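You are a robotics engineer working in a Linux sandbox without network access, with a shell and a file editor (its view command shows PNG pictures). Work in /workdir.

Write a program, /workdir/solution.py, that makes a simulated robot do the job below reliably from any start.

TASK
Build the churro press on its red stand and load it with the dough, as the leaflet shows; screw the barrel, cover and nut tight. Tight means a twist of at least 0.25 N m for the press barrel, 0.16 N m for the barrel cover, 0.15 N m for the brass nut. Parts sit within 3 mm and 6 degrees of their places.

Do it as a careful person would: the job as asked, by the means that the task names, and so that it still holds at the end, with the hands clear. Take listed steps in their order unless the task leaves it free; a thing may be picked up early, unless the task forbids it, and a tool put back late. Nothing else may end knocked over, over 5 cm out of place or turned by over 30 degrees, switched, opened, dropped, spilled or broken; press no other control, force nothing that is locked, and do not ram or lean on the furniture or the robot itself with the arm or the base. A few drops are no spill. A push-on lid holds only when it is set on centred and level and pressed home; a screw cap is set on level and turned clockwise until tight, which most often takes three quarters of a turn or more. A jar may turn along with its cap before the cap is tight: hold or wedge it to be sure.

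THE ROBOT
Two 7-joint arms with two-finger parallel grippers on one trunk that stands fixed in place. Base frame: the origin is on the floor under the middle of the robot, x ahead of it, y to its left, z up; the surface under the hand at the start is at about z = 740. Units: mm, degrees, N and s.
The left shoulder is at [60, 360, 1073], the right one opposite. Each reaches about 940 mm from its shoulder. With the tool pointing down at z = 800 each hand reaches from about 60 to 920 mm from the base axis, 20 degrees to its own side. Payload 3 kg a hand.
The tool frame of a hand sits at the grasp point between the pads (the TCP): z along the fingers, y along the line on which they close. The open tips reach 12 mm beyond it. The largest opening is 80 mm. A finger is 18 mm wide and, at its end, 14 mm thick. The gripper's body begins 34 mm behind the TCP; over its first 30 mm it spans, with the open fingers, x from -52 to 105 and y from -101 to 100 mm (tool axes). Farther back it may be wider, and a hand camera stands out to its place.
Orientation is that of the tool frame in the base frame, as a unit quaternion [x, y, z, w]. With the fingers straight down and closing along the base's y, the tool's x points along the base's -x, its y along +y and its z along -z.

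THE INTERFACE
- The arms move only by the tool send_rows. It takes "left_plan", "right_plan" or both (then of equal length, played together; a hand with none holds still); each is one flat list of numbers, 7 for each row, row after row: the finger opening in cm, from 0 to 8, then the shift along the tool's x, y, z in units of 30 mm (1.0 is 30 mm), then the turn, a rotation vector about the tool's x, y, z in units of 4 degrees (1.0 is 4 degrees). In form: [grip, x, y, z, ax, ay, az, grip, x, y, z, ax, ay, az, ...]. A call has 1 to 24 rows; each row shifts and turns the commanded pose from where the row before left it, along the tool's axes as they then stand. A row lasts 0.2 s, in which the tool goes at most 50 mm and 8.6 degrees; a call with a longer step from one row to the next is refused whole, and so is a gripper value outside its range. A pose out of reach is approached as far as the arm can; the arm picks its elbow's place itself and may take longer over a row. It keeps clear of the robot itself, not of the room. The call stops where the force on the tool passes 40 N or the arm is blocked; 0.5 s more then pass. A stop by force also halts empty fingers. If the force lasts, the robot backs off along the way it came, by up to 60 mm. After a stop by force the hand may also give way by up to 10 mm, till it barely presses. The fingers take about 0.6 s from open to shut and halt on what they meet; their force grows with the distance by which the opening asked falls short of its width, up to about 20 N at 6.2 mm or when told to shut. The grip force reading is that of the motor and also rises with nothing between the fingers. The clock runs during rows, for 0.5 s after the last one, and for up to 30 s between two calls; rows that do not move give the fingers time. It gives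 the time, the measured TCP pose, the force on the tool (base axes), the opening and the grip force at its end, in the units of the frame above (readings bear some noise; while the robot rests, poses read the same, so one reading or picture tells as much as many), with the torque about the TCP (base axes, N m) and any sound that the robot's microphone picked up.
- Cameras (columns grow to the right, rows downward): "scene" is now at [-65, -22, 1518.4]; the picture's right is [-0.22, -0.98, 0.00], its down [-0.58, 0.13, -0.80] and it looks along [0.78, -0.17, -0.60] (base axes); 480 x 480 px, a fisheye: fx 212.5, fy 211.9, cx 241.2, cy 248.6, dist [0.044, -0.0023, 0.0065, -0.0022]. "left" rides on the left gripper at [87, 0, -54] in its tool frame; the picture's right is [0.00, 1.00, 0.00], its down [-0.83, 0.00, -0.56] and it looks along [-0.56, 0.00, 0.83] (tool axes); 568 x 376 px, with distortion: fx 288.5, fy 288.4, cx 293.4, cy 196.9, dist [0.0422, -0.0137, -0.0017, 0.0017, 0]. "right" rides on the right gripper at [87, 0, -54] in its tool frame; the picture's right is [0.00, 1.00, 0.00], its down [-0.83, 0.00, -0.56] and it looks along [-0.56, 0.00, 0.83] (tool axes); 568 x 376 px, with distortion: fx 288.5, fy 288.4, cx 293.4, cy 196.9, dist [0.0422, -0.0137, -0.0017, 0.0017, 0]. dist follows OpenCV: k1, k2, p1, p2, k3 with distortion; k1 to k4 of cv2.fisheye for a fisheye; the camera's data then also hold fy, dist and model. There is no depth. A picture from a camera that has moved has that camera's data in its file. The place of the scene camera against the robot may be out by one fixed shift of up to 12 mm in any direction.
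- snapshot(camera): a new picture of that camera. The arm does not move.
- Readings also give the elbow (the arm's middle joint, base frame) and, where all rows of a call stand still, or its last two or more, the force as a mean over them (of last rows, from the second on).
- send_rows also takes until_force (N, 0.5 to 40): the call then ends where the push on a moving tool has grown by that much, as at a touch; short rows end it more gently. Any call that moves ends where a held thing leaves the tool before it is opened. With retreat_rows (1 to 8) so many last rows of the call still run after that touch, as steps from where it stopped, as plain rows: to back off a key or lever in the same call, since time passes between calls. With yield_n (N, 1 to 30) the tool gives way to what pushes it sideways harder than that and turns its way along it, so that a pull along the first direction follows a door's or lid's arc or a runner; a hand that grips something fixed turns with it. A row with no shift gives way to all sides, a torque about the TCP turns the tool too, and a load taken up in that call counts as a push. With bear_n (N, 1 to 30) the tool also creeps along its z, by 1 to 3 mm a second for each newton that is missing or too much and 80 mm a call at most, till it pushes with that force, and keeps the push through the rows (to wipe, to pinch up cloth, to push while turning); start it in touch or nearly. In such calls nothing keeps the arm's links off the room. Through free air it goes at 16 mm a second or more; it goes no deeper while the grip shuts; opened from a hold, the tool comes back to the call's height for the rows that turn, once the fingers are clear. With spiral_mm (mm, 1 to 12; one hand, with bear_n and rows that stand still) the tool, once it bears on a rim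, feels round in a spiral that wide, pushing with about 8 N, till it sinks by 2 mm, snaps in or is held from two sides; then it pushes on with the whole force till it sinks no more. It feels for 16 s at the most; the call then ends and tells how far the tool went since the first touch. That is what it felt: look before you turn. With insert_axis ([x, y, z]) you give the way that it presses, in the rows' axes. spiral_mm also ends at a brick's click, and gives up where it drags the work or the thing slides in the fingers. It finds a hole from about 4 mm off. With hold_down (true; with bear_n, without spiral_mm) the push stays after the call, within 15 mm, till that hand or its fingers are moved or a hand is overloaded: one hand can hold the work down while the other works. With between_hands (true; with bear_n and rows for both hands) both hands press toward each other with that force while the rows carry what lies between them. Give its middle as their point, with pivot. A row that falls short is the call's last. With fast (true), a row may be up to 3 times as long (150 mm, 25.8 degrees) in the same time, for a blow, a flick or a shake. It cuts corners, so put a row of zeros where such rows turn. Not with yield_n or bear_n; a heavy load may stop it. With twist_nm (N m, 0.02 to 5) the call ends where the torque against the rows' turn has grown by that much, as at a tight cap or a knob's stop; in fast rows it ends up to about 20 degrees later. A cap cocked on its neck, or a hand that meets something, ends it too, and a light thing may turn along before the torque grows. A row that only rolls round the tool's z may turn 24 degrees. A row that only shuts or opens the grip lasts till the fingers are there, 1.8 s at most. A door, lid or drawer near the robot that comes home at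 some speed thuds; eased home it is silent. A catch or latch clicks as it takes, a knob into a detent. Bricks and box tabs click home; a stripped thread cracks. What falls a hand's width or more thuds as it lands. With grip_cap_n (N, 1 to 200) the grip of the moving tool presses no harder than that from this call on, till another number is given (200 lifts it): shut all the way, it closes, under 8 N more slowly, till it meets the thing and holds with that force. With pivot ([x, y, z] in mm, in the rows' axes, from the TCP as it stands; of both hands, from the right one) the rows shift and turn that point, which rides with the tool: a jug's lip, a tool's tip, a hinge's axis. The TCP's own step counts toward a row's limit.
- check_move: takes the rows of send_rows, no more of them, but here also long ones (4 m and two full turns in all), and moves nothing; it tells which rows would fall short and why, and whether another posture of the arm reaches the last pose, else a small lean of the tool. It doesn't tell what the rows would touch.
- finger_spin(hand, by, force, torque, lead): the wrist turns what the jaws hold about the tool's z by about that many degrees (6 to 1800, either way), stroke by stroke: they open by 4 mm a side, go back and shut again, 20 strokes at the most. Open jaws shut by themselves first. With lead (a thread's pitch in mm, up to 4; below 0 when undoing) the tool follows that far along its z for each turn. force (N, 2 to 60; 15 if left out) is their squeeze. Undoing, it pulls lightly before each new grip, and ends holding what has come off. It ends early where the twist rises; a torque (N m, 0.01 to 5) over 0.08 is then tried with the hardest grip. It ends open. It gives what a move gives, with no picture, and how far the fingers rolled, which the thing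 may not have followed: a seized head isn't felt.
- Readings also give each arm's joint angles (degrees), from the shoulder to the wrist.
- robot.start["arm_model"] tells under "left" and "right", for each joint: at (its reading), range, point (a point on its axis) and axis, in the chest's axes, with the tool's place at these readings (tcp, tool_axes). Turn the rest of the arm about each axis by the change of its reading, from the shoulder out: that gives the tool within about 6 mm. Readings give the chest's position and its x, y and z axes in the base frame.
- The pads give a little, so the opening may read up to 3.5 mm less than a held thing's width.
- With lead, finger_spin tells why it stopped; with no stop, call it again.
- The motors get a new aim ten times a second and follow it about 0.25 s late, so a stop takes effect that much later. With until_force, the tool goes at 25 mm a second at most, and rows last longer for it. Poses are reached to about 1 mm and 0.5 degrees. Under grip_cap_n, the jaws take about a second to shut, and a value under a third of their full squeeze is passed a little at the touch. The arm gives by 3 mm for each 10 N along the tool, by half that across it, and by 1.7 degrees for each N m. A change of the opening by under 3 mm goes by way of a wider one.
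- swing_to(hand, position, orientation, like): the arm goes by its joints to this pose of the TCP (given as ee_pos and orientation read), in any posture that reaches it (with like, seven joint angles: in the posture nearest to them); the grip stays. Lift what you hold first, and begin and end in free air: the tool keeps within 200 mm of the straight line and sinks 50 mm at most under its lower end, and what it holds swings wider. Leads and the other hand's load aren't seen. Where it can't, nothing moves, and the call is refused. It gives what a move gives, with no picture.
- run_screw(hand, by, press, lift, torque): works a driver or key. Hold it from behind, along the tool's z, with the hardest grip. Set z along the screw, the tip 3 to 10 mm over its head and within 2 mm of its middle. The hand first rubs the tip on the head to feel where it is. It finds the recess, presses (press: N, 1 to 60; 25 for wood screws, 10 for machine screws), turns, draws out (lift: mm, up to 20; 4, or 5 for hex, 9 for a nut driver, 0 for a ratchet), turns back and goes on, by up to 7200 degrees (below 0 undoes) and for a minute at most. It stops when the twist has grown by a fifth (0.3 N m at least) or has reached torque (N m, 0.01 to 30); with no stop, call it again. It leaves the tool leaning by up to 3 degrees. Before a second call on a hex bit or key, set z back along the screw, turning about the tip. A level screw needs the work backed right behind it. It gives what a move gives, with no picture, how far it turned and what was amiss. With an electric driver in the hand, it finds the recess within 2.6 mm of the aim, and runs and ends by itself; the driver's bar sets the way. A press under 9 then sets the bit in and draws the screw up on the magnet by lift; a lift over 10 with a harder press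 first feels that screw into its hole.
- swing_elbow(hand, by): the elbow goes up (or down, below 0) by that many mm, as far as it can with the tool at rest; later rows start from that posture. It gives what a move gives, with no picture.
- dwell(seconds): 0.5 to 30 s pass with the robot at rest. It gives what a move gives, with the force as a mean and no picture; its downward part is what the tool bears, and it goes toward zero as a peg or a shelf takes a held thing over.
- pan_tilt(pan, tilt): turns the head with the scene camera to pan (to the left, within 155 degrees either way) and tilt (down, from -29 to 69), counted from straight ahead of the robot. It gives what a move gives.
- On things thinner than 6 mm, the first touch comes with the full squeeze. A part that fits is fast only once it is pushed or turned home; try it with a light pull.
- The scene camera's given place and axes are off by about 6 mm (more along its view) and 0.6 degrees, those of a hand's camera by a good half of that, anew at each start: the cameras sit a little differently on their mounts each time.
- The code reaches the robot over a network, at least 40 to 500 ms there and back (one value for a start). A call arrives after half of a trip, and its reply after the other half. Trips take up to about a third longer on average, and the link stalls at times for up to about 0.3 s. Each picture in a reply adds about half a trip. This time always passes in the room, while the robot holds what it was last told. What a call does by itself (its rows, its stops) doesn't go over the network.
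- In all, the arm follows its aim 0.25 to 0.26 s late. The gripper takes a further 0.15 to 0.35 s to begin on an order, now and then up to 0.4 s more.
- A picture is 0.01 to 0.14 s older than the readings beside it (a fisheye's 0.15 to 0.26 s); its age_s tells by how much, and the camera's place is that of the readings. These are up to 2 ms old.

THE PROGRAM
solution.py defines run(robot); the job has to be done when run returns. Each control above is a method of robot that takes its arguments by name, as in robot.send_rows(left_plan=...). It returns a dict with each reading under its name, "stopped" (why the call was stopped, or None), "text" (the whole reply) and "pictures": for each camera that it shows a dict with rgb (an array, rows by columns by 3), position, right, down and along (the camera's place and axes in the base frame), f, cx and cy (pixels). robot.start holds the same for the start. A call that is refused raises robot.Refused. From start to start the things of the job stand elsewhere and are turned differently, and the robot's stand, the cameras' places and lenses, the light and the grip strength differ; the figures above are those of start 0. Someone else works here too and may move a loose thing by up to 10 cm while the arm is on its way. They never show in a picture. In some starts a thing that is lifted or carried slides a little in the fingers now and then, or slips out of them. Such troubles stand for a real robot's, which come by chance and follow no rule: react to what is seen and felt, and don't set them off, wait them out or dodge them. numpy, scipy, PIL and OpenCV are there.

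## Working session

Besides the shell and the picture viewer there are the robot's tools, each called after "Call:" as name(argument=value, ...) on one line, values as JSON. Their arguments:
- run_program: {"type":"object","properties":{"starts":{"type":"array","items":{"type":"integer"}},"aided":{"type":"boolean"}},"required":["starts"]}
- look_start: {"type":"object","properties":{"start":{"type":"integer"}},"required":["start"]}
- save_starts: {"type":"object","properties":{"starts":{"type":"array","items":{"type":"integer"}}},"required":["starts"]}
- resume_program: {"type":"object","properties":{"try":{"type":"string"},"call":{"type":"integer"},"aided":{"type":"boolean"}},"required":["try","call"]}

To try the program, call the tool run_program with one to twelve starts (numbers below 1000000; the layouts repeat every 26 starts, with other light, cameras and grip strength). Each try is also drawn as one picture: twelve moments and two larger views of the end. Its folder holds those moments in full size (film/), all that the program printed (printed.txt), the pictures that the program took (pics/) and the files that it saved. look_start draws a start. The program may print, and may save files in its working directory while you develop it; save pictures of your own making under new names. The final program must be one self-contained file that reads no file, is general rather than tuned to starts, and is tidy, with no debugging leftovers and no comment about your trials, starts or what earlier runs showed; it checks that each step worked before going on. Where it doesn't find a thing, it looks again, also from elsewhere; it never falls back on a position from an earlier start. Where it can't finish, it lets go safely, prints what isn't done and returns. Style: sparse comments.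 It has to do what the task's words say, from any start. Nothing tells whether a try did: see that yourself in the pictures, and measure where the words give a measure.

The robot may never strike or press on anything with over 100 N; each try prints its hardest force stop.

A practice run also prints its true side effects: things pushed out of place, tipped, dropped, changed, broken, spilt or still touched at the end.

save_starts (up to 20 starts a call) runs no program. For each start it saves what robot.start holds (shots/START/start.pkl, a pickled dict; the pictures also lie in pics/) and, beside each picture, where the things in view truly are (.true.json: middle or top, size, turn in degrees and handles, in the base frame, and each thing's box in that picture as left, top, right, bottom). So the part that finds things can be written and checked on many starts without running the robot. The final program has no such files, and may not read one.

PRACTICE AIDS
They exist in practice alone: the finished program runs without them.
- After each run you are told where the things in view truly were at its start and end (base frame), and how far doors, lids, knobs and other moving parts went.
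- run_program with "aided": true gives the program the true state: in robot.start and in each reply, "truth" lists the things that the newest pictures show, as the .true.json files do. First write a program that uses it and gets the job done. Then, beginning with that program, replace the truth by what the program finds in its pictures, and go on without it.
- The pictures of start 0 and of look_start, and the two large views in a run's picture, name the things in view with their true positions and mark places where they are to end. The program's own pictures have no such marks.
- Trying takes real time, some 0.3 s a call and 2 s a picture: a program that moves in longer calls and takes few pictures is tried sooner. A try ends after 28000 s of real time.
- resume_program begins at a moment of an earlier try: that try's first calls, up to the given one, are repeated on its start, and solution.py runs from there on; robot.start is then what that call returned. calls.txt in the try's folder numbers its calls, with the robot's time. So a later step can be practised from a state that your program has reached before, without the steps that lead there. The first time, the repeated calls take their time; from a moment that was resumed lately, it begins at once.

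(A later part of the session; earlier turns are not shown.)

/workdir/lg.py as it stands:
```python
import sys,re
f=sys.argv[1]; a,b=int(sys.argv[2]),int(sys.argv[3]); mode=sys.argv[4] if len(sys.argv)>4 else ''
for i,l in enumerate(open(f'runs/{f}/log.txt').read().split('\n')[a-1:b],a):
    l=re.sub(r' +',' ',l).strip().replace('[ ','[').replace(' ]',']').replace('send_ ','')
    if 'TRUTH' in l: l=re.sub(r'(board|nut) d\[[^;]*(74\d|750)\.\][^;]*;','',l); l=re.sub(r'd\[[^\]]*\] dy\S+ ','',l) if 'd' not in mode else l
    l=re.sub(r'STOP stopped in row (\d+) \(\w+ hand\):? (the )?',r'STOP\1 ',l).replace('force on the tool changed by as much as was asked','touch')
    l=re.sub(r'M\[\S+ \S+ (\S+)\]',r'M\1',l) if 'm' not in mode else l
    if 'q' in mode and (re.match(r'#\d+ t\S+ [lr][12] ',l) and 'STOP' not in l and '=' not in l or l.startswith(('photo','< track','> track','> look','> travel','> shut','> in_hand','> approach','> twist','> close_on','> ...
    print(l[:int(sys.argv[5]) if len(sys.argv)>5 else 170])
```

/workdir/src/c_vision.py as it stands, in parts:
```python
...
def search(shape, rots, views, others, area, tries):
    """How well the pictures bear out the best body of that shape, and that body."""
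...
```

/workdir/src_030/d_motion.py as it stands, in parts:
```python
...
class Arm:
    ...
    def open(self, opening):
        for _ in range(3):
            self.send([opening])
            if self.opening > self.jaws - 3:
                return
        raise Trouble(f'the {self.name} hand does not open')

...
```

Call:
run_program(starts=[5,4,14,18,22,8,10,21,23,19,25,3], aided=true)

```text
start 5: the program ran to its end; ended at 1492 s after 836 calls; force stops 0; side effects: none; picture: runs/031_start5/film.png
truly, at the start (base frame, mm): press stand middle [752.0, 11.0, 772.0], turned -114.0 degrees; nozzle collar middle [563.0, 102.0, 753.0], turned -50.0 degrees; star nozzle middle [405.0, 120.0, 747.0], turned 24.0 degrees; sealing ring middle [678.0, 478.0, 743.0], turned 143.0 degrees; dough roll middle [478.0, 444.0, 769.0], turned 53.0 degrees; press plunger middle [771.0, -138.0, 808.0], turned 116.0 degrees; wooden handle middle [714.0, -285.0, 747.0], turned -59.0 degrees; press barrel middle [546.0, 293.0, 797.0], turned 64.0 degrees; barrel cover middle [512.0, -142.0, 752.0], turned 33.0 degrees; brass nut middle [656.0, -380.0, 750.0], turned 11.0 degrees; dough board middle [660.0, 320.0, 746.0], turned -90.0 degrees
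truly, at the end (base frame, mm): press stand middle [752.0, 11.0, 772.0], turned -114.0 degrees; nozzle collar middle [660.0, 137.0, 771.0], turned -62.0 degrees; sealing ring middle [661.0, 138.0, 771.0], turned 2.0 degrees; press plunger middle [795.0, 213.0, 791.0], turned -159.0 degrees; wooden handle middle [839.0, 238.0, 800.0], turned -148.0 degrees; press barrel middle [713.0, 167.0, 778.0], turned -56.0 degrees; barrel cover middle [765.0, 196.0, 785.0], turned -65.0 degrees; brass nut middle [854.0, 247.0, 802.0], turned 112.0 degrees
brass nut: the fingers closed on 0 mm instead of on the handle
brass nut: not found: brass nut
brass nut: not found: brass nut
brass nut: not found: brass nut
brass nut: not found: brass nut
brass nut: not found: brass nut
gave up on this step: brass nut. Not done: brass nut
t=1492 calls=836 cpu=99

start 4: the program ran to its end; ended at 1111 s after 496 calls; force stops 0; side effects: none; picture: runs/031_start4/film.png
truly, at the start (base frame, mm): press stand middle [676.0, -67.0, 772.0], turned -91.0 degrees; nozzle collar middle [796.0, 100.0, 753.0], turned 17.0 degrees; star nozzle middle [784.0, -39.0, 747.0], turned -64.0 degrees; sealing ring middle [602.0, 199.0, 743.0], turned -19.0 degrees; dough roll middle [626.0, 244.0, 769.0], turned -46.0 degrees; press plunger middle [540.0, -139.0, 808.0], turned 124.0 degrees; wooden handle middle [756.0, -248.0, 747.0], turned -113.0 degrees; press barrel middle [533.0, -45.0, 797.0], turned 138.0 degrees; barrel cover middle [543.0, 63.0, 752.0], turned 157.0 degrees; brass nut middle [490.0, -338.0, 750.0], turned -48.0 degrees; dough board middle [710.0, 220.0, 746.0], turned -90.0 degrees
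truly, at the end (base frame, mm): press stand middle [676.0, -67.0, 772.0], turned -91.0 degrees; nozzle collar middle [676.0, -66.0, 799.0], turned -91.0 degrees; sealing ring middle [676.0, -67.0, 801.0], turned -105.0 degrees; press plunger middle [676.0, -67.0, 948.0], turned -3.0 degrees; wooden handle middle [676.0, -67.0, 995.0], turned -90.0 degrees; press barrel middle [676.0, -66.0, 861.0], turned -158.0 degrees; barrel cover middle [676.0, -66.0, 921.0], turned -147.0 degrees; brass nut middle [676.0, -67.0, 1011.0], turned 90.0 degrees
plunger: the plunger slipped out of the fingers
handle: the handle slipped out of the fingers
The press is built, loaded and screwed tight.
t=1111 calls=496 cpu=116

start 14: the program ran to its end; ended at 459 s after 248 calls; force stops 0; side effects: press barrel is still touched; picture: runs/031_start14/film.png
truly, at the start (base frame, mm): press stand middle [620.0, 20.0, 772.0], turned -90.0 degrees; nozzle collar middle [544.0, 229.0, 753.0], turned -93.0 degrees; star nozzle middle [764.0, 372.0, 747.0], turned 91.0 degrees; sealing ring middle [363.0, 115.0, 743.0], turned -48.0 degrees; dough roll middle [497.0, 46.0, 769.0], turned 77.0 degrees; press plunger middle [671.0, -127.0, 808.0], turned 138.0 degrees; wooden handle middle [449.0, -142.0, 747.0], turned 136.0 degrees; press barrel middle [746.0, -8.0, 797.0], turned -96.0 degrees; barrel cover middle [625.0, -354.0, 752.0], turned 61.0 degrees; brass nut middle [643.0, -202.0, 750.0], turned -23.0 degrees; dough board middle [660.0, 320.0, 746.0], turned -90.0 degrees
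truly, at the end (base frame, mm): press stand middle [620.0, 20.0, 772.0], turned -90.0 degrees; nozzle collar middle [356.0, -520.0, 1068.0], turned -94.0 degrees; sealing ring middle [360.0, -520.0, 1068.0], turned -93.0 degrees; dough roll middle [497.0, 46.0, 769.0], turned 77.0 degrees; press plunger middle [671.0, -127.0, 808.0], turned 138.0 degrees; wooden handle middle [449.0, -142.0, 747.0], turned 136.0 degrees; press barrel middle [419.0, -520.0, 1088.0], turned -102.0 degrees; barrel cover middle [625.0, -354.0, 752.0], turned 61.0 degrees; brass nut middle [643.0, -202.0, 750.0], turned -23.0 degrees
press barrel: the fingers closed on 0 mm instead of on the press barrel
press barrel: something lies where the press barrel was to be put
press barrel: something lies where the press barrel was to be put
press barrel: something lies where the press barrel was to be put
press barrel: something lies where the press barrel was to be put
press barrel: something lies where the press barrel was to be put
gave up on this step: press barrel. Not done: press barrel, dough, plunger, barrel cover, handle, brass nut
withdrawing: something lies where the press barrel was to be put
t=458 calls=248 cpu=62

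start 18: the program ran to its end; ended at 1009 s after 456 calls; force stops 0; side effects: none; picture: runs/031_start18/film.png
truly, at the start (base frame, mm): press stand middle [453.0, -3.0, 772.0], turned 107.0 degrees; nozzle collar middle [439.0, 185.0, 753.0], turned 116.0 degrees; star nozzle middle [756.0, 109.0, 747.0], turned 122.0 degrees; dough roll middle [650.0, 251.0, 761.0], turned -120.0 degrees; press plunger middle [639.0, 18.0, 808.0], turned 51.0 degrees; wooden handle middle [434.0, -248.0, 747.0], turned -174.0 degrees; press barrel middle [408.0, 312.0, 797.0], turned -91.0 degrees; barrel cover middle [638.0, -89.0, 752.0], turned 35.0 degrees; brass nut middle [454.0, -150.0, 750.0], turned 26.0 degrees; dough board middle [569.0, 344.0, 746.0], turned -120.0 degrees; churro press leaflet middle [916.0, 136.0, 873.0], turned -95.0 degrees
truly, at the end (base frame, mm): press stand middle [453.0, -3.0, 772.0], turned 107.0 degrees; nozzle collar middle [453.0, -3.0, 799.0], turned 106.0 degrees; sealing ring middle [453.0, -3.0, 801.0], turned 106.0 degrees; press plunger middle [453.0, -4.0, 948.0], turned -76.0 degrees; wooden handle middle [453.0, -3.0, 995.0], turned -74.0 degrees; press barrel middle [453.0, -3.0, 861.0], turned 126.0 degrees; barrel cover middle [453.0, -3.0, 921.0], turned -102.0 degrees; brass nut middle [453.0, -4.0, 1011.0], turned -59.0 degrees; dough board middle [569.0, 344.0, 746.0], turned -120.0 degrees
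nozzle collar: the nozzle collar slipped out of the fingers
The press is built, loaded and screwed tight.
t=1008 calls=456 cpu=95

start 22: the program ran to its end; ended at 832 s after 394 calls; force stops 0; side effects: none; picture: runs/031_start22/film.png
truly, at the start (base frame, mm): press stand middle [485.0, -114.0, 772.0], turned -85.0 degrees; nozzle collar middle [505.0, 93.0, 753.0], turned -85.0 degrees; star nozzle middle [444.0, 295.0, 747.0], turned -38.0 degrees; sealing ring middle [633.0, 365.0, 743.0], turned 51.0 degrees; dough roll middle [756.0, 172.0, 762.0], turned -61.0 degrees; press plunger middle [706.0, -21.0, 808.0], turned -146.0 degrees; wooden handle middle [581.0, -379.0, 747.0], turned -106.0 degrees; press barrel middle [446.0, 210.0, 797.0], turned -82.0 degrees; barrel cover middle [604.0, -218.0, 752.0], turned 75.0 degrees; brass nut middle [670.0, -111.0, 750.0], turned 39.0 degrees; dough board middle [652.0, 142.0, 746.0], turned -58.0 degrees; churro press leaflet middle [935.0, -64.0, 873.0], turned -90.0 degrees
truly, at the end (base frame, mm): press stand middle [485.0, -114.0, 772.0], turned -85.0 degrees; nozzle collar middle [485.0, -113.0, 799.0], turned -86.0 degrees; sealing ring middle [485.0, -113.0, 801.0], turned 94.0 degrees; press plunger middle [485.0, -113.0, 948.0], turned 94.0 degrees; wooden handle middle [484.0, -113.0, 995.0], turned -85.0 degrees; press barrel middle [485.0, -113.0, 861.0], turned 128.0 degrees; barrel cover middle [485.0, -113.0, 921.0], turned -115.0 degrees; brass nut middle [485.0, -113.0, 1011.0], turned -166.0 degrees
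The press is built, loaded and screwed tight.
t=832 calls=394 cpu=89

start 8: the program ran to its end; ended at 373 s after 189 calls; force stops 0; side effects: none; picture: runs/031_start8/film.png
truly, at the start (base frame, mm): press stand middle [722.0, 1.0, 772.0], turned 55.0 degrees; nozzle collar middle [580.0, 239.0, 753.0], turned -88.0 degrees; star nozzle middle [670.0, 161.0, 747.0], turned 86.0 degrees; sealing ring middle [483.0, 427.0, 743.0], turned 26.0 degrees; dough roll middle [601.0, 361.0, 769.0], turned -107.0 degrees; press plunger middle [869.0, -191.0, 808.0], turned 12.0 degrees; wooden handle middle [574.0, -286.0, 747.0], turned -87.0 degrees; press barrel middle [499.0, -6.0, 797.0], turned -118.0 degrees; barrel cover middle [481.0, 133.0, 752.0], turned 42.0 degrees; brass nut middle [694.0, -185.0, 750.0], turned 83.0 degrees; dough board middle [710.0, 320.0, 746.0], turned -90.0 degrees
truly, at the end (base frame, mm): press stand middle [667.0, -31.0, 772.0], turned 55.0 degrees; nozzle collar middle [656.0, -24.0, 795.0], turned -111.0 degrees; star nozzle middle [670.0, 161.0, 747.0], turned 86.0 degrees; sealing ring middle [483.0, 427.0, 743.0], turned 26.0 degrees; dough roll middle [601.0, 361.0, 769.0], turned -107.0 degrees; press plunger middle [869.0, -191.0, 808.0], turned 12.0 degrees; wooden handle middle [574.0, -286.0, 747.0], turned -87.0 degrees; press barrel middle [499.0, -6.0, 797.0], turned -118.0 degrees; barrel cover middle [481.0, 133.0, 752.0], turned 42.0 degrees; brass nut middle [694.0, -185.0, 750.0], turned 83.0 degrees
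nozzle collar: the nozzle collar does not show in its place
nozzle collar: the nozzle collar does not go into its place
nozzle collar: the nozzle collar slipped out of the fingers
nozzle collar: the fingers met something on the way to the nozzle collar
nozzle collar: the nozzle collar does not go into its place
nozzle collar: the nozzle collar slipped out of the fingers
gave up on this step: nozzle collar. Not done: nozzle collar, star nozzle, sealing ring, press barrel, dough, plunger, barrel cover, handle, brass nut
t=373 calls=189 cpu=56

start 10: the program ran to its end; ended at 1174 s after 597 calls; force stops 0; side effects: none; picture: runs/031_start10/film.png
truly, at the start (base frame, mm): press stand middle [746.0, -28.0, 772.0], turned 38.0 degrees; nozzle collar middle [555.0, 168.0, 753.0], turned -90.0 degrees; star nozzle middle [478.0, 80.0, 747.0], turned 52.0 degrees; sealing ring middle [664.0, 389.0, 743.0], turned 3.0 degrees; dough roll middle [473.0, 253.0, 769.0], turned -94.0 degrees; press plunger middle [489.0, -76.0, 808.0], turned 69.0 degrees; wooden handle middle [611.0, -343.0, 747.0], turned -77.0 degrees; press barrel middle [646.0, 130.0, 797.0], turned 100.0 degrees; barrel cover middle [598.0, 44.0, 752.0], turned 92.0 degrees; brass nut middle [704.0, -171.0, 750.0], turned 102.0 degrees; dough board middle [660.0, 270.0, 746.0], turned -90.0 degrees
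truly, at the end (base frame, mm): press stand middle [746.0, -28.0, 772.0], turned 38.0 degrees; nozzle collar middle [745.0, -28.0, 799.0], turned -143.0 degrees; star nozzle middle [745.0, -28.0, 815.0], turned 55.0 degrees; sealing ring middle [747.0, -29.0, 801.0], turned 37.0 degrees; wooden handle middle [745.0, -29.0, 995.0], turned -142.0 degrees; press barrel middle [745.0, -28.0, 861.0], turned -60.0 degrees; barrel cover middle [745.0, -28.0, 921.0], turned 128.0 degrees; brass nut middle [745.0, -29.0, 1011.0], turned -98.0 degrees
nozzle collar: the nozzle collar slipped out of the fingers
sealing ring: the sealing ring slipped out of the fingers
sealing ring: the sealing ring slipped out of the fingers
The press is built, loaded and screwed tight.
t=1174 calls=597 cpu=101

start 21: the program ran to its end; ended at 889 s after 434 calls; force stops 0; side effects: none; picture: runs/031_start21/film.png
truly, at the start (base frame, mm): press stand middle [719.0, 33.0, 772.0], turned 84.0 degrees; nozzle collar middle [556.0, 141.0, 753.0], turned -135.0 degrees; star nozzle middle [516.0, 310.0, 747.0], turned -32.0 degrees; sealing ring middle [512.0, 510.0, 743.0], turned 7.0 degrees; dough roll middle [614.0, 477.0, 769.0], turned -60.0 degrees; press plunger middle [476.0, -357.0, 808.0], turned 105.0 degrees; wooden handle middle [712.0, -150.0, 747.0], turned -68.0 degrees; press barrel middle [679.0, 171.0, 797.0], turned -165.0 degrees; barrel cover middle [403.0, 37.0, 752.0], turned 11.0 degrees; brass nut middle [513.0, -18.0, 750.0], turned -86.0 degrees; dough board middle [660.0, 370.0, 746.0], turned -90.0 degrees; churro press leaflet middle [912.0, 155.0, 873.0], turned -93.0 degrees; cinnamon sugar jar middle [990.0, -350.0,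 805.0], turned -98.0 degrees
truly, at the end (base frame, mm): press stand middle [718.0, 32.0, 772.0], turned 84.0 degrees; nozzle collar middle [718.0, 32.0, 799.0], turned -96.0 degrees; sealing ring middle [717.0, 32.0, 801.0], turned -99.0 degrees; wooden handle middle [718.0, 32.0, 995.0], turned -94.0 degrees; press barrel middle [718.0, 32.0, 861.0], turned 15.0 degrees; barrel cover middle [718.0, 32.0, 921.0], turned -99.0 degrees; brass nut middle [717.0, 32.0, 1011.0], turned 87.0 degrees; dough board middle [660.0, 370.0, 746.0], turned -90.0 degrees
The press is built, loaded and screwed tight.
t=889 calls=434 cpu=80

start 23: the program ran to its end; ended at 939 s after 417 calls; force stops 0; side effects: none; picture: runs/031_start23/film.png
truly, at the start (base frame, mm): press stand middle [744.0, 149.0, 772.0], turned -5.0 degrees; nozzle collar middle [517.0, 23.0, 753.0], turned 51.0 degrees; star nozzle middle [412.0, 227.0, 747.0], turned 1.0 degrees; sealing ring middle [750.0, 444.0, 743.0], turned 120.0 degrees; dough roll middle [591.0, 419.0, 769.0], turned 179.0 degrees; press plunger middle [427.0, -124.0, 808.0], turned -174.0 degrees; wooden handle middle [767.0, -152.0, 747.0], turned -116.0 degrees; press barrel middle [510.0, 215.0, 797.0], turned -69.0 degrees; barrel cover middle [645.0, -201.0, 752.0], turned 105.0 degrees; brass nut middle [609.0, -325.0, 750.0], turned 148.0 degrees; dough board middle [660.0, 320.0, 746.0], turned -90.0 degrees; churro press leaflet middle [948.0, -3.0, 873.0], turned -91.0 degrees
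truly, at the end (base frame, mm): press stand middle [742.0, 149.0, 772.0], turned -6.0 degrees; nozzle collar middle [742.0, 149.0, 799.0], turned -6.0 degrees; sealing ring middle [743.0, 149.0, 801.0], turned 114.0 degrees; press plunger middle [742.0, 149.0, 948.0], turned -11.0 degrees; wooden handle middle [742.0, 149.0, 995.0], turned 174.0 degrees; press barrel middle [742.0, 149.0, 861.0], turned 14.0 degrees; barrel cover middle [742.0, 149.0, 921.0], turned 176.0 degrees; brass nut middle [742.0, 149.0, 1011.0], turned 35.0 degrees
The press is built, loaded and screwed tight.
t=939 calls=417 cpu=73

start 19: the program ran to its end; ended at 1051 s after 426 calls; force stops 0; side effects: none; picture: runs/031_start19/film.png
truly, at the start (base frame, mm): press stand middle [487.0, 126.0, 772.0], turned -166.0 degrees; nozzle collar middle [687.0, 6.0, 753.0], turned 134.0 degrees; star nozzle middle [645.0, 242.0, 747.0], turned 19.0 degrees; sealing ring middle [588.0, 321.0, 743.0], turned -73.0 degrees; dough roll middle [764.0, 261.0, 769.0], turned -40.0 degrees; press plunger middle [722.0, 141.0, 808.0], turned -158.0 degrees; wooden handle middle [740.0, -235.0, 747.0], turned -69.0 degrees; press barrel middle [803.0, 54.0, 797.0], turned -81.0 degrees; barrel cover middle [560.0, -58.0, 752.0], turned -125.0 degrees; brass nut middle [510.0, -282.0, 750.0], turned 37.0 degrees; dough board middle [710.0, 370.0, 746.0], turned -90.0 degrees
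truly, at the end (base frame, mm): press stand middle [487.0, 126.0, 772.0], turned -166.0 degrees; nozzle collar middle [487.0, 125.0, 799.0], turned -167.0 degrees; sealing ring middle [486.0, 126.0, 801.0], turned -76.0 degrees; press plunger middle [487.0, 125.0, 948.0], turned 17.0 degrees; wooden handle middle [487.0, 125.0, 995.0], turned 14.0 degrees; press barrel middle [487.0, 125.0, 861.0], turned -42.0 degrees; barrel cover middle [487.0, 125.0, 921.0], turned 103.0 degrees; brass nut middle [487.0, 125.0, 1011.0], turned 151.0 degrees
brass nut: the right hand finds no clear way
The press is built, loaded and screwed tight.
t=1051 calls=426 cpu=103

start 25: the program ran to its end; ended at 1188 s after 620 calls; force stops 0; side effects: none; picture: runs/031_start25/film.png
truly, at the start (base frame, mm): press stand middle [661.0, -92.0, 772.0], turned -91.0 degrees; nozzle collar middle [452.0, 204.0, 753.0], turned -18.0 degrees; star nozzle middle [573.0, 83.0, 747.0], turned -95.0 degrees; sealing ring middle [514.0, -61.0, 743.0], turned 163.0 degrees; dough roll middle [715.0, 230.0, 769.0], turned 27.0 degrees; press plunger middle [452.0, -367.0, 808.0], turned 97.0 degrees; wooden handle middle [512.0, -152.0, 747.0], turned 23.0 degrees; press barrel middle [673.0, -240.0, 797.0], turned -139.0 degrees; barrel cover middle [558.0, -268.0, 752.0], turned 7.0 degrees; brass nut middle [596.0, -632.0, 750.0], turned 58.0 degrees; dough board middle [710.0, 120.0, 746.0], turned -90.0 degrees
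truly, at the end (base frame, mm): press stand middle [661.0, -92.0, 772.0], turned -91.0 degrees; nozzle collar middle [661.0, -92.0, 799.0], turned -91.0 degrees; sealing ring middle [661.0, -93.0, 801.0], turned 103.0 degrees; dough roll middle [808.0, 234.0, 769.0], turned 27.0 degrees; wooden handle middle [512.0, -152.0, 747.0], turned 23.0 degrees; press barrel middle [661.0, -92.0, 861.0], turned 63.0 degrees; barrel cover middle [558.0, -268.0, 752.0], turned 7.0 degrees; brass nut middle [596.0, -632.0, 750.0], turned 58.0 degrees
dough: the dough is not where it was
plunger: the plunger does not show in its place
plunger: not found: plunger
plunger: not found: plunger
plunger: not found: plunger
plunger: not found: plunger
plunger: not found: plunger
gave up on this step: plunger. Not done: plunger, barrel cover, handle, brass nut
t=1188 calls=620 cpu=158

start 3: the program ran to its end; ended at 833 s after 372 calls; force stops 0; side effects: none; picture: runs/031_start3/film.png
truly, at the start (base frame, mm): press stand middle [532.0, -123.0, 772.0], turned -94.0 degrees; nozzle collar middle [562.0, 78.0, 753.0], turned 177.0 degrees; star nozzle middle [619.0, 313.0, 747.0], turned -3.0 degrees; sealing ring middle [428.0, 65.0, 743.0], turned -172.0 degrees; dough roll middle [611.0, 384.0, 769.0], turned 29.0 degrees; press plunger middle [734.0, -74.0, 808.0], turned -135.0 degrees; wooden handle middle [449.0, -364.0, 747.0], turned 31.0 degrees; press barrel middle [767.0, 50.0, 797.0], turned -8.0 degrees; barrel cover middle [733.0, -385.0, 752.0], turned 155.0 degrees; brass nut middle [657.0, -284.0, 750.0], turned -7.0 degrees; dough board middle [710.0, 220.0, 746.0], turned -90.0 degrees
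truly, at the end (base frame, mm): press stand middle [532.0, -123.0, 772.0], turned -94.0 degrees; nozzle collar middle [531.0, -123.0, 799.0], turned -94.0 degrees; sealing ring middle [532.0, -123.0, 801.0], turned 174.0 degrees; press plunger middle [532.0, -124.0, 948.0], turned 82.0 degrees; wooden handle middle [532.0, -123.0, 995.0], turned 85.0 degrees; press barrel middle [531.0, -123.0, 861.0], turned 94.0 degrees; barrel cover middle [531.0, -123.0, 921.0], turned 54.0 degrees; brass nut middle [532.0, -124.0, 1011.0], turned -56.0 degrees
The press is built, loaded and screwed tight.
t=833 calls=372 cpu=92
```

```bash
cd /workdir; grep -n "tighten_nut\|^!\|closed on" runs/031_start5/log.txt | head; N=$(grep -n "closed on 0" runs/031_start5/log.txt | head -1 | cut -d: -f1); python lg.py 031_start5 $((N-75)) $((N+3)) dm 260
```

```text
780: > tighten_nut
889:   ! shut the fingers closed on 0 mm instead of on the handle
890:  ! close_on the fingers closed on 0 mm instead of on the handle
891: ! tighten_nut the fingers closed on 0 mm instead of on the handle
892:! step the fingers closed on 0 mm instead of on the handle
1059:! recover not found: brass nut
1224:! recover not found: brass nut
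1386:! recover not found: brass nut
1548:! recover not found: brass nut
1714:! recover not found: brass nut
#334 t687.6 l1 ([751.6 10.6 1020.3] y60.3 t-0.3) F[1.4 -0.1 0.2] M[-0.02 -0.05 -0.04] w23.8
> stroke left brass nut -210
#335 t691.8 l18 ([750.6 11. 1019.2] y-210.0 t0.0) F[1.7 2.4 -0.7] M[0.20 -0.14 0.00] w23.9 twist_nm=0.17
< stroke False
> regrip Move(0.7 left ([751.2 10.9 1019.2] y60.0 t-0.0) o38 -210) brass nut
#336 t696.1 l17 ([750.8 10.8 1020.] y60.0 t-0.1) F[0.4 0.5 -2.] M[0.06 0.01 0.01] w38.7
> shut left <brass nut [751.2 10.9 1011.] y66 l0.0>
#337 t697.3 l1 ([751. 10.7 1020.5] y59.8 t-0.1) F[1.4 -0.8 0.4] M[0.03 -0.07 -0.01] w23.8
> stroke left brass nut -210
#338 t701.5 l18 ([751.9 10.4 1018.3] y-210.1 t-0.1) F[0. 0.6 0.1] M[0.17 -0.05 0.00] w23.8 twist_nm=0.17
< stroke False
> regrip Move(0.7 left ([751.2 10.9 1019.2] y60.0 t-0.0) o38 -210) brass nut
#339 t705.9 l17 ([751.6 10.5 1020.3] y60.3 t-0.2) F[-0.3 0.5 -1.8] M[0.03 0.00 0.00] w38.7
#340 t706.6 swing l ([751.5 10.7 1019.3] y60.1 t-0.2) F[-0.4 0.6 -2.1] M[0.00 0.02 -0.01] w38.7 j [24. 50. 6. 51. -5. 80. 88.]
> shut left <brass nut [751.2 10.9 1011.] y66 l0.0>
#341 t707.8 l1 ([751.8 10.6 1019.8] y60.1 t-0.1) F[1.1 -0.5 0.1] M[0.00 -0.06 0.02] w23.6
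> stroke left brass nut -210
#342 t712.0 l18 ([751.3 11.4 1018.2] y-210.1 t-0.0) F[0.4 0.1 -0.8] M[0.00 -0.01 0.01] w23.6 twist_nm=0.17
< stroke False
> regrip Move(0.7 left ([751.2 10.9 1019.2] y60.0 t-0.0) o38 -210) brass nut
#343 t716.3 l17 ([751.6 10.3 1019.9] y60.1 t-0.1) F[0.2 0.1 -2.2] M[0.01 0.07 0.01] w38.6
> shut left <brass nut [751.2 10.9 1011.] y66 l0.0>
#344 t717.5 l1 ([751.8 10.4 1019.8] y60.0 t-0.2) F[1.2 0.3 -1.2] M[-0.07 -0.07 0.01] w23.7
> stroke left brass nut -210
#345 t721.7 l18 ([751.6 11.5 1018.4] y-210.0 t-0.0) F[1.1 1.2 0.4] M[0.12 0.00 -0.02] w23.7 twist_nm=0.17
< stroke False
> regrip Move(0.7 left ([751.2 10.9 1019.2] y60.0 t-0.0) o38 -210) brass nut
#346 t725.9 l17 ([751.9 10.6 1020.2] y59.9 t-0.0) F[-1.3 0.8 -0.6] M[0.05 0.00 -0.01] w38.8
#347 t726.6 swing l ([751.7 11.2 1019.4] y59.8 t-0.0) F[0.1 -0.1 -2.8] M[0.06 0.01 0.02] w38.8 j [25. 50. 4. 50. -3. 80. 88.]
> shut left <brass nut [751.2 10.9 1011.] y66 l0.0>
#348 t727.8 l1 ([752. 11.1 1019.9] y59.8 t-0.0) F[1.1 0. 0.2] M[0.01 -0.06 -0.03] w23.9
> stroke left brass nut -210
#349 t732.1 l18 ([750.7 11.4 1018.1] y-209.8 t-0.2) F[1.9 0.7 -0.2] M[0.16 -0.16 -0.01] w23.9 twist_nm=0.17
< stroke False
> regrip Move(0.7 left ([751.2 10.9 1019.2] y60.0 t-0.0) o38 -210) brass nut
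#350 t736.5 l17 ([751. 11.1 1019.8] y60.0 t0.1) F[1. 0.3 -1.1] M[0.06 -0.01 0.04] w38.7
> shut left <brass nut [751.2 10.9 1011.] y66 l0.0>
#351 t737.9 l1 ([751.2 10.9 1020.3] y59.9 t0.1) F[0.3 -0.2 0.5] M[-0.03 -0.06 0.01] w23.9
> stroke left brass nut -210
#352 t742.0 l18 ([751.5 10.4 1018.8] y-210.1 t0.0) F[0.8 0.7 -0.2] M[0.01 0.00 0.04] w23.9 twist_nm=0.17
< stroke False
< screw [left False]
> turn_handle 65.8 6
> grip_to_turn brass nut
> regrip Move(0.7 left ([751.2 10.9 1019.2] y60.0 t-0.0) o38 -210) brass nut
#353 t756.0 l17 ([751.4 10.8 1019.5] y60.1 t-0.3) F[0. -0.1 -2.] M[0.02 0.02 -0.02] w38.7
> shut left <brass nut [751.2 10.9 1011.] y66 l0.0>
#354 t757.1 l1 ([752. 10.7 1019.7] y60.0 t-0.1) F[1. 0. 0.7] M[-0.01 -0.02 -0.02] w23.7
< grip_to_turn Move(0.7 left ([751.2 10.9 1019.2] y60.0 t-0.0) o38 -210)
photo #355 left j [24. 50. 6. 51. -5. 79. 89.]
> handle_on_press []
< handle_on_press <handle [750.1 12.6 995.1] y160 l0.0>
#356 t761.4 l16 ([751.5 11. 1020.2] y-34.2 t-0.1) F[0.1 -0.6 0.4] M[-0.13 0.00 0.02] w23.7
photo #357 left j [17. 51. 19. 51. -14. 80. -2.]
> handle_on_press []
< handle_on_press <handle [753.1 8.3 995.1] y68 l0.0>
> clear_press
> at_press [751.2 10.9 1019.2]
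< at_press True
> let_go left 36.7 1.06e+03
#358 t763.0 l1 ([751.9 11.3 1020.] y-34.2 t0.3) F[-0.1 1.8 -1.4] M[-0.04 -0.04 0.01] w36.6
#359 t765.3 l5 ([752. 11.1 1059.2] y-34.2 t0.3) F[0.8 0. 0.4] M[0.01 0.02 0.00] w36.8 heard: thud
> at_press [450. -520. 1100.]
< at_press False
> travel right ([732.1 -35.3 1045.] y67.6 t-90.0)
#360 t773.6 l16 ([449.1 519.3 1100.6] y-0.2 t0.0) F[0.5 0.8 0.2] M[-0.02 0.01 0.02] w36.8
#361 t774.5 swing l ([450. 520.8 1098.9] y-0.2 t0.0) F[-0.2 0.2 -0.2] M[-0.02 0.04 0.00] w36.8 j [-17. -23. -5. 139. -2. 65. -20.]
#362 t779.2 r20 ([732.1 -33.1 1045.6] y67.6 t-89.8) F[0.4 0.2 -0.3] M[-0.03 0.02 0.03] w48.4
#363 t780.6 swing r ([732.5 -35.4 1044.9] y67.4 t-90.0) F[-0.5 0.1 0.5] M[-0.02 0.00 0.01] w48.4 j [21. 29. -5. 104. 120. 64. -139.]
#364 t781.9 swing r ([731.5 -35.6 1044.9] y67.4 t-90.2) F[0.5 1. 1.1] M[0.02 0.03 0.03] w48.4 j [3. 29. 15. 104. 114. 58. -142.]
> close_on Move(1.4 right ([732.1 -35.3 995.] y67.6 t-90.0) o48 None) <handle [753.1 8.3 995.1] y68 l0.0>
#365 t782.7 r1 ([731.4 -35.2 1044.7] y67.5 t-90.2) F[-0.3 0.4 0.] M[0.00 -0.01 0.02] w48.4
#366 t785.6 r12 ([731.8 -35.3 994.4] y67.5 t-90.2) F[-0.1 1.5 -0.4] M[0.02 -0.01 0.01] w48.4 until_force=7
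> shut right <handle [753.1 8.3 995.1] y68 l0.0>
#367 t787.0 r1 ([731.8 -35.2 994.4] y67.4 t-90.2) F[0.6 0.7 0.4] M[0.01 0.01 0.01] w0.0
! shut the fingers closed on 0 mm instead of on the handle
! close_on the fingers closed on 0 mm instead of on the handle
! tighten_nut the fingers closed on 0 mm instead of on the handle
! step the fingers closed on 0 mm instead of on the handle
```

View /workdir/runs/031_start5/film.png

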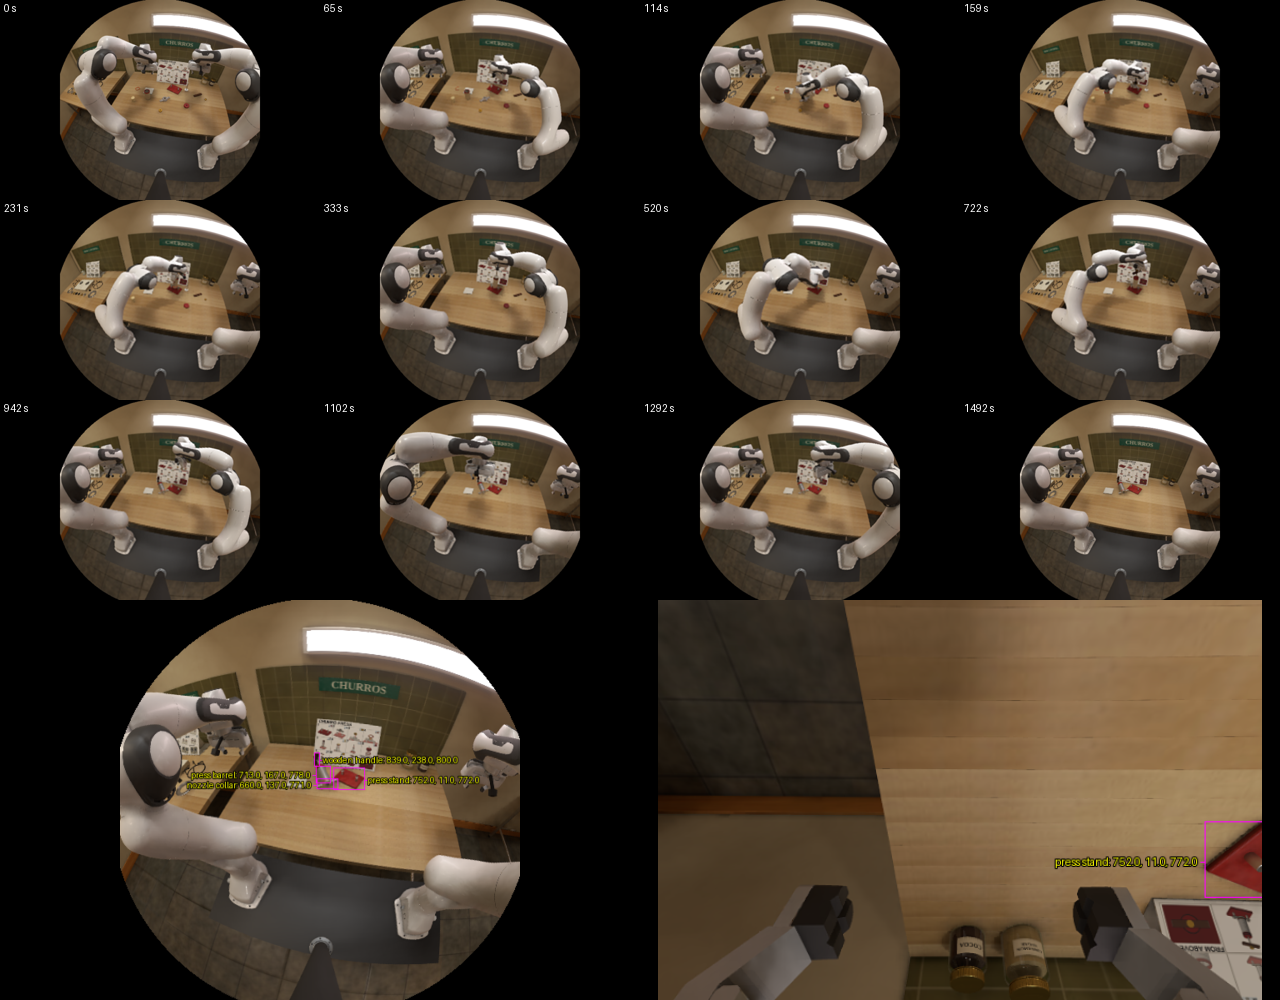

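```bash
cd /workdir && sed -n 355,362p runs/031_start5/calls.txt | cut -c1-400; ls runs/031_start5 runs/031_start5/film; grep -n "thud" -B4 runs/024_start5/log.txt | cut -c1-200 | head -30; cat > t_late.py <<'EOF'
import re,sys,glob
for f in sys.argv[1:]:
    last=0; prevphoto=False
    for l in open(f'runs/{f}/log.txt'):
        m=re.search(r'#(\d+) t(\S+) (send_|swing) ([lr])(\d*)',l)
        if 'photo' in l or '> approach' in l or '> travel' in l or '> grip_to' in l: prevphoto=True
        if m:
            t=float(m[2])
            if m[3]=='send_' and not prevphoto and 'until' not in l and 'bear' not in l and m[5]!='1':
                ex=t-last-0.2*int(m[5])-0.5
                if ex>0.6: print(f,'%.1f'%ex,re.sub(' +',' ',l.strip())[:150])
            last=t; prevphoto=False
EOF
python t_late.py 031_start5 031_start21 031_start10 031_start23 | head -50
```

```text
355 757.2 s snapshot
356 761.4 s send_rows
357 761.5 s snapshot
358 763.0 s send_rows
359 765.3 s send_rows
360 773.6 s send_rows
361 774.5 s swing_to
362 779.2 s send_rows
runs/031_start5:
calls.txt
film
film.png
log.txt
pics
printed.txt
shots.pkl
solution.py

runs/031_start5/film:
00_0s.png
01_65s.png
02_114s.png
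03_159s.png
04_231s.png
05_333s.png
06_520s.png
07_722s.png
08_942s.png
09_1102s.png
10_1292s.png
11_1492s.png
859-   > clear_press
860-    > let_go left 36.6 1.06e+03
861-     #363 t763.4 send_ l6 ([ 751.4   11.1 1059.3] y-23.9 t-0.1) F[-0.1 -1.2 -1.2] M[0.00 0.03 0.01] w36.6 
862-  > travel right ([ 731.7  -35.4 1045. ] y67.0 t-90.0)
863:   #364 t769.6 send_ l16 ([ 450.5  520.7 1100.9] y-0.0 t-0.1) F[ 0.3  0.2 -0.8] M[0.02 0.05 -0.01] w36.6 heard: thud 
031_start5 0.9 #127 t259.6 send_ l17 ([751.4 11.2 896.5] y-210.1 t-0.1) F[ 0.2 -0.3 -0.3] M[-0.01 0.01 -0.03] w57.7 twist_nm=0.33
031_start5 1.2 #128 t264.7 send_ l17 ([749.9 10.8 897.5] y70.0 t0.0) F[-0.7 0.1 0.9] M[0.01 0.00 0.03] w71.4
031_start5 1.4 #203 t416.6 send_ l9 ([751.1 11.1 935.9] y-120.2 t50.0) F[-0.2 -0.1 0.1] M[0.01 -0.01 0.00] w72.7
031_start5 0.8 #208 t428.2 send_ l9 ([751.4 10.9 935.7] y-160.2 t50.0) F[ 0. -1.5 -0.6] M[0.01 -0.02 0.00] w59.3 twist_nm=0.25
031_start5 1.0 #209 t431.5 send_ l9 ([751.3 10.3 936.6] y-120.1 t50.0) F[ 0.4 -0.1 -0.5] M[0.01 -0.02 -0.02] w73.1
031_start5 0.8 #238 t493.3 send_ l9 ([751.4 10.6 935.2] y-160.1 t50.0) F[ 0.7 -1.1 -2.5] M[0.00 -0.01 -0.02] w59.6 twist_nm=0.25
031_start5 0.8 #242 t502.6 send_ l9 ([750.9 10.8 934.9] y-160.0 t50.0) F[-0.2 -0.1 -3.4] M[-0.09 0.03 -0.01] w59.1 twist_nm=0.25
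031_start5 0.9 #247 t514.7 send_ l9 ([750.9 9.8 935.6] y-120.0 t49.9) F[-0.1 0.4 0.1] M[-0.02 -0.02 -0.02] w72.9
031_start5 0.9 #254 t530.3 send_ l9 ([750.6 11.1 935.4] y-120.0 t49.9) F[-0.3 0.3 -0.2] M[0.03 0.00 -0.04] w73.2
031_start5 0.8 #332 t682.2 send_ l18 ([ 752.2 11. 1018.8] y-210.0 t-0.1) F[0.6 1.6 0.9] M[0.19 -0.03 0.00] w23.8 twist_nm=0.17
031_start5 0.8 #359 t765.3 send_ l5 ([ 752. 11.1 1059.2] y-34.2 t0.3) F[0.8 0. 0.4] M[0.01 0.02 0.00] w36.8 heard: thud
031_start5 0.6 #383 t818.7 send_ l4 ([ 429.8 442.1 1118.2] y-0.1 t14.9) F[-0.1 0.1 0.6] M[0.01 -0.03 -0.01] w79.7
031_start21 0.9 #134 t266.1 send_ l17 ([717.6 31.9 896.2] y-210.1 t-0.0) F[-0.1 -0.2 -0.2] M[0.01 0.00 0.01] w56.9 twist_nm=0.33
031_start21 1.2 #135 t271.2 send_ l17 ([717.3 31.7 896.2] y69.9 t0.2) F[-0.4 -0.4 0.1] M[-0.02 0.01 -0.03] w70.8
031_start21 0.7 #214 t439.2 send_ l11 ([717.3 32.3 936.1] y-110.0 t49.8) F[ 0. -0.1 0.1] M[-0.01 -0.02 0.00] w73.5
031_start21 0.8 #236 t490.5 send_ l10 ([717.5 32. 934.9] y-160.0 t49.8) F[-0.2 -0.8 -3.5] M[-0.07 -0.06 -0.02] w58.8 twist_nm=0.25
031_start21 1.1 #237 t494.3 send_ l11 ([717.7 32.8 934.9] y-109.9 t50.2) F[-0.3 0. 0.5] M[0.01 0.05 -0.04] w73.2
031_start21 0.9 #322 t673.6 send_ l18 ([ 717. 32.1 1019.5] y-210.1 t-0.2) F[0.3 1.1 0.4] M[0.12 -0.09 0.02] w25.3 twist_nm=0.17
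031_start21 1.3 #323 t678.8 send_ l17 ([ 715.4 32.1 1019.6] y60.2 t0.1) F[ 0.5 0.7 -0.3] M[-0.04 -0.01 0.02] w38.5
031_start21 0.9 #326 t685.8 send_ l18 ([ 716.6 31.2 1019.3] y-209.8 t0.2) F[-0.3 0.6 0.3] M[0.03 -0.03 -0.03] w25.5 twist_nm=0.17
031_start21 1.2 #327 t690.9 send_ l17 ([ 716.5 32. 1020.6] y60.1 t-0.2) F[ 0. -0.4 0.2] M[0.00 0.02 0.01] w38.5
031_start21 0.7 #331 t701.8 send_ l17 ([ 716.6 31.8 1019.5] y59.8 t0.2) F[-0.5 -0.3 0.2] M[0.00 0.00 0.03] w38.6
031_start21 0.8 #333 t707.9 send_ l18 ([ 715.9 32.4 1020.2] y-210.0 t0.0) F[ 1.1 0.6 -0.5] M[-0.01 -0.04 0.00] w25.3 twist_nm=0.17
031_start21 1.3 #334 t713.1 send_ l17 ([ 715.7 31.3 1019.3] y60.1 t0.2) F[-0.4 0.1 -0.4] M[0.02 -0.01 -0.03] w38.1
031_start21 1.5 #392 t831.9 send_ l11 ([ 717.4 32.6 1018.5] y-30.0 t0.2) F[ 0.9 -0.2 0.2] M[0.02 -0.02 -0.01] w38.6
031_start10 0.7 #55 t123.8 send_ r5 ([552.9 169.5 800.4] y-14.8 t-0.1) F[-0.4 0.2 -0.9] M[0.00 0.01 0.01] w46.7
031_start10 0.9 #267 t504.8 send_ r17 ([744.9 -27.9 893.9] y-70.0 t-0.0) F[-0.4 0.5 0.1] M[-0.02 -0.02 0.02] w57.8 twist_nm=0.33
031_start10 1.0 #268 t509.7 send_ r17 ([745.2 -28.1 897.1] y209.9 t0.2) F[-1.1 0.1 -0.2] M[-0.01 0.01 0.02] w70.8
031_start10 0.8 #353 t683.0 send_ r9 ([745.2 -27.5 934.7] y120.0 t49.8) F[-0.2 1.2 -3.7] M[0.05 0.02 0.03] w59.8 twist_nm=0.25
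031_start10 1.1 #354 t686.4 send_ r9 ([745. -27.6 934.8] y160.0 t50.1) F[ 0.3 -0.3 -0.1] M[0.00 -0.05 -0.03] w73.5
031_start10 0.9 #360 t699.2 send_ r9 ([744.2 -27.2 935.1] y120.1 t50.0) F[ 1.3 0.3 -3. ] M[0.01 -0.05 0.00] w58.5 twist_nm=0.25
031_start10 1.1 #361 t702.6 send_ r9 ([744.4 -28.1 934.8] y160.0 t50.1) F[ 0. -0.6 -0.6] M[-0.01 0.00 0.02] w72.6
031_start10 0.7 #364 t710.0 send_ r9 ([744.8 -27.8 935.8] y159.8 t50.1) F[-0.1 -0.4 0.2] M[0.02 0.02 -0.01] w73.3
031_start10 0.9 #379 t743.3 send_ r9 ([745.1 -27.3 934.6] y120.3 t49.7) F[ 0.7 0.2 -3.9] M[0.05 0.02 -0.04] w59.3 twist_nm=0.25
031_start10 0.9 #383 t752.7 send_ r9 ([744.5 -27.2 934.6] y120.2 t49.8) F[ 0.6 0.8 -0.2] M[0.02 -0.04 -0.01] w59.5 twist_nm=0.25
031_start10 1.3 #384 t756.3 send_ r9 ([745. -27.7 935.1] y160.0 t49.7) F[ 0.3 0.3 -0.6] M[0.02 0.01 0.04] w72.6
031_start10 0.9 #393 t776.1 send_ r9 ([745.2 -27.5 934.7] y120.1 t49.7) F[ 0.6 0.4 -3.2] M[0.10 -0.07 -0.01] w59.6 twist_nm=0.25
031_start10 1.3 #394 t779.7 send_ r9 ([745.1 -27.4 935.7] y160.0 t50.2) F[0.2 0.3 0.4] M[0.01 0.00 0.02] w73.6
031_start10 0.7 #425 t846.8 send_ r9 ([745.4 -27.5 934.3] y160.1 t50.0) F[-0.3 0.3 -0.3] M[0.00 0.01 0.03] w73.4
031_start10 0.9 #487 t986.7 send_ r18 ([ 744.6 -27. 1019.8] y-60.0 t-0.4) F[-0.7 -0.6 -0.2] M[-0.06 -0.01 0.00] w25.1 twist_nm=0.17
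031_start23 1.1 #115 t266.4 send_ l17 ([741.8 149.2 895.9] y-199.8 t0.1) F[ 0.4 -0.7 -0.2] M[0.02 -0.02 0.05] w57.4 twist_nm=0.33
031_start23 1.4 #116 t271.7 send_ l17 ([742.7 149.2 896.7] y79.9 t0.1) F[ 0.1 0.5 -0.1] M[-0.03 0.02 -0.02] w71.4
031_start23 1.1 #183 t414.4 send_ l11 ([742.1 149. 934.8] y-150.0 t50.1) F[ 1.1 -0.4 -2.5] M[-0.03 -0.06 0.00] w58.9 twist_nm=0.25
031_start23 1.8 #184 t419.1 send_ l12 ([742.5 149.3 935.9] y-89.9 t50.0) F[-0.4 0.9 0. ] M[0.01 -0.03 0.00] w73.1
031_start23 0.7 #187 t427.6 send_ l12 ([742.5 149.3 935.5] y-90.0 t49.9) F[0.4 0.4 0.9] M[-0.05 0.03 0.02] w73.4
031_start23 0.7 #194 t445.6 send_ l12 ([742.3 148.5 935.4] y-90.0 t50.1) F[0.7 0.4 0.5] M[0.06 -0.04 -0.01] w72.8
031_start23 0.7 #197 t454.2 send_ l12 ([741.4 149.3 935.1] y-89.8 t50.1) F[-1.1 -0.5 -0.3] M[0.03 0.02 0.03] w73.4
031_start23 1.1 #212 t491.1 send_ l12 ([742.5 149. 935.7] y-90.0 t50.1) F[ 0.7 -0.4 -0.4] M[0.01 0.01 -0.06] w72.9
031_start23 0.7 #215 t499.7 send_ l12 ([742.6 149.2 936.6] y-89.9 t50.0) F[-0.2 0.6 -0.1] M[-0.01 -0.01 -0.01] w72.6
031_start23 1.0 #219 t509.5 send_ l12 ([742.7 149.1 935.5] y-90.0 t50.1) F[-0.1 0.4 0.1] M[-0.03 -0.02 0.06] w73.3
```

```bash
cd /workdir && cat > solution.py <<'EOF'
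import numpy as np
def show(r, tag):
    print(tag, r.get('time'), r.get('left_ee_pos'), r.get('left_joint angles'), r.get('left_force'), r.get('left_opening'), [l for l in r['text'].split('\n') if 'heard' in l or 'stop' in l])
def look(robot):
    r = robot.snapshot(camera='left')
    print('   ', [(t['name'].split()[-1], t['centre'], t['tilt']) for t in r.get('truth') or []])
def run(robot):
    show(robot.start, 'start'); look(robot)
    g = robot.start['left_opening'] / 10
    for k in range(8):
        r = robot.send_rows(left_plan=[3.67, 0, 0, -5 / 30, 0, 0, 0]); show(r, k); look(robot)
EOF
```

```text
(no output)
```

Call:
resume_program(try="031_start5", call=358, aided=true)

```text
start 5: the program ran to its end; ended at 760 s after 17 calls; force stops 0; side effects: none; picture: runs/032_start5/film.png
truly, at the start (base frame, mm): press stand middle [752.0, 11.0, 772.0], turned -114.0 degrees; nozzle collar middle [563.0, 102.0, 753.0], turned -50.0 degrees; star nozzle middle [405.0, 120.0, 747.0], turned 24.0 degrees; sealing ring middle [678.0, 478.0, 743.0], turned 143.0 degrees; dough roll middle [478.0, 444.0, 769.0], turned 53.0 degrees; press plunger middle [771.0, -138.0, 808.0], turned 116.0 degrees; wooden handle middle [714.0, -285.0, 747.0], turned -59.0 degrees; press barrel middle [546.0, 293.0, 797.0], turned 64.0 degrees; barrel cover middle [512.0, -142.0, 752.0], turned 33.0 degrees; brass nut middle [656.0, -380.0, 750.0], turned 11.0 degrees; dough board middle [660.0, 320.0, 746.0], turned -90.0 degrees
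truly, at the end (base frame, mm): press stand middle [752.0, 11.0, 772.0], turned -114.0 degrees; nozzle collar middle [752.0, 11.0, 799.0], turned 65.0 degrees; sealing ring middle [752.0, 11.0, 801.0], turned 163.0 degrees; press plunger middle [752.0, 11.0, 948.0], turned -6.0 degrees; wooden handle middle [752.0, 11.0, 995.0], turned -8.0 degrees; press barrel middle [752.0, 11.0, 861.0], turned 108.0 degrees; barrel cover middle [752.0, 11.0, 921.0], turned 46.0 degrees; brass nut middle [752.0, 11.0, 1012.0], turned 32.0 degrees; churro press leaflet middle [957.0, 59.0, 873.0], turned -91.0 degrees; dough board middle [660.0, 320.0, 746.0], turned -90.0 degrees
 ('ring', [752.0, 11.0, 801.0], 0), ('roll', [752.0, 11.0, 851.0], 0), ('plunger', [752.0, 11.0, 948.0], 0), ('handle', [752.0, 11.0, 995.0], 0), ('barrel', [752.0, 11.0, 861.0], 0), ('cover', [752.0, 11.0, 921.0], 0), ('nut', [752.0, 11.0, 1012.0], 0), ('leaflet', [957.0, 59.0, 873.0], 0), ('board', [660.0, 320.0, 746.0], 0)]
4 757.7 [751.3, 11.4, 1043.9] [19.1, 50.8, 16.2, 46.5, -12.5, 83.8, -3.2] [-0.3, -0.1, 0.6] 36.4 []
    [('stand', [752.0, 11.0, 772.0], 0), ('collar', [752.0, 11.0, 799.0], 0), ('nozzle', [752.0, 12.0, 815.0], 0), ('ring', [752.0, 11.0, 801.0], 0), ('roll', [752.0, 11.0, 851.0], 0), ('plunger', [752.0, 11.0, 948.0], 0), ('handle', [752.0, 11.0, 995.0], 0), ('barrel', [752.0, 11.0, 861.0], 0), ('cover', [752.0, 11.0, 921.0], 0), ('nut', [752.0, 11.0, 1012.0], 0), ('leaflet', [957.0, 59.0, 873.0], 0), ('board', [660.0, 320.0, 746.0], 0)]
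5 758.5 [751.6, 11.3, 1048.8] [19.3, 51.2, 16.2, 45.1, -12.5, 84.8, -3.4] [0.7, -0.6, -0.8] 36.4 []
    [('stand', [752.0, 11.0, 772.0], 0), ('collar', [752.0, 11.0, 799.0], 0), ('nozzle', [752.0, 12.0, 815.0], 0), ('ring', [752.0, 11.0, 801.0], 0), ('roll', [752.0, 11.0, 851.0], 0), ('plunger', [752.0, 11.0, 948.0], 0), ('handle', [752.0, 11.0, 995.0], 0), ('barrel', [752.0, 11.0, 861.0], 0), ('cover', [752.0, 11.0, 921.0], 0), ('nut', [752.0, 11.0, 1012.0], 0), ('leaflet', [957.0, 59.0, 873.0], 0), ('board', [660.0, 320.0, 746.0], 0)]
6 759.4 [751.7, 11.2, 1053.5] [19.5, 51.5, 16.1, 43.9, -12.5, 85.7, -3.5] [0.2, -0.3, -0.1] 36.4 []
    [('stand', [752.0, 11.0, 772.0], 0), ('collar', [752.0, 11.0, 799.0], 0), ('nozzle', [752.0, 12.0, 815.0], 0), ('ring', [752.0, 11.0, 801.0], 0), ('roll', [752.0, 11.0, 851.0], 0), ('plunger', [752.0, 11.0, 948.0], 0), ('handle', [752.0, 11.0, 995.0], 0), ('barrel', [752.0, 11.0, 861.0], 0), ('cover', [752.0, 11.0, 921.0], 0), ('nut', [752.0, 11.0, 1012.0], 0), ('leaflet', [957.0, 59.0, 873.0], 0), ('board', [660.0, 320.0, 746.0], 0)]
7 760.3 [751.8, 11.4, 1058.6] [19.8, 52.0, 16.0, 42.2, -12.5, 86.9, -3.6] [0.3, -0.8, 0.3] 36.4 []
    [('stand', [752.0, 11.0, 772.0], 0), ('collar', [752.0, 11.0, 799.0], 0), ('nozzle', [752.0, 12.0, 815.0], 0), ('ring', [752.0, 11.0, 801.0], 0), ('roll', [752.0, 11.0, 851.0], 0), ('plunger', [752.0, 11.0, 948.0], 0), ('handle', [752.0, 11.0, 995.0], 0), ('barrel', [752.0, 11.0, 861.0], 0), ('cover', [752.0, 11.0, 921.0], 0), ('nut', [752.0, 11.0, 1012.0], 0), ('leaflet', [957.0, 59.0, 873.0], 0), ('board', [660.0, 320.0, 746.0], 0)]
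```

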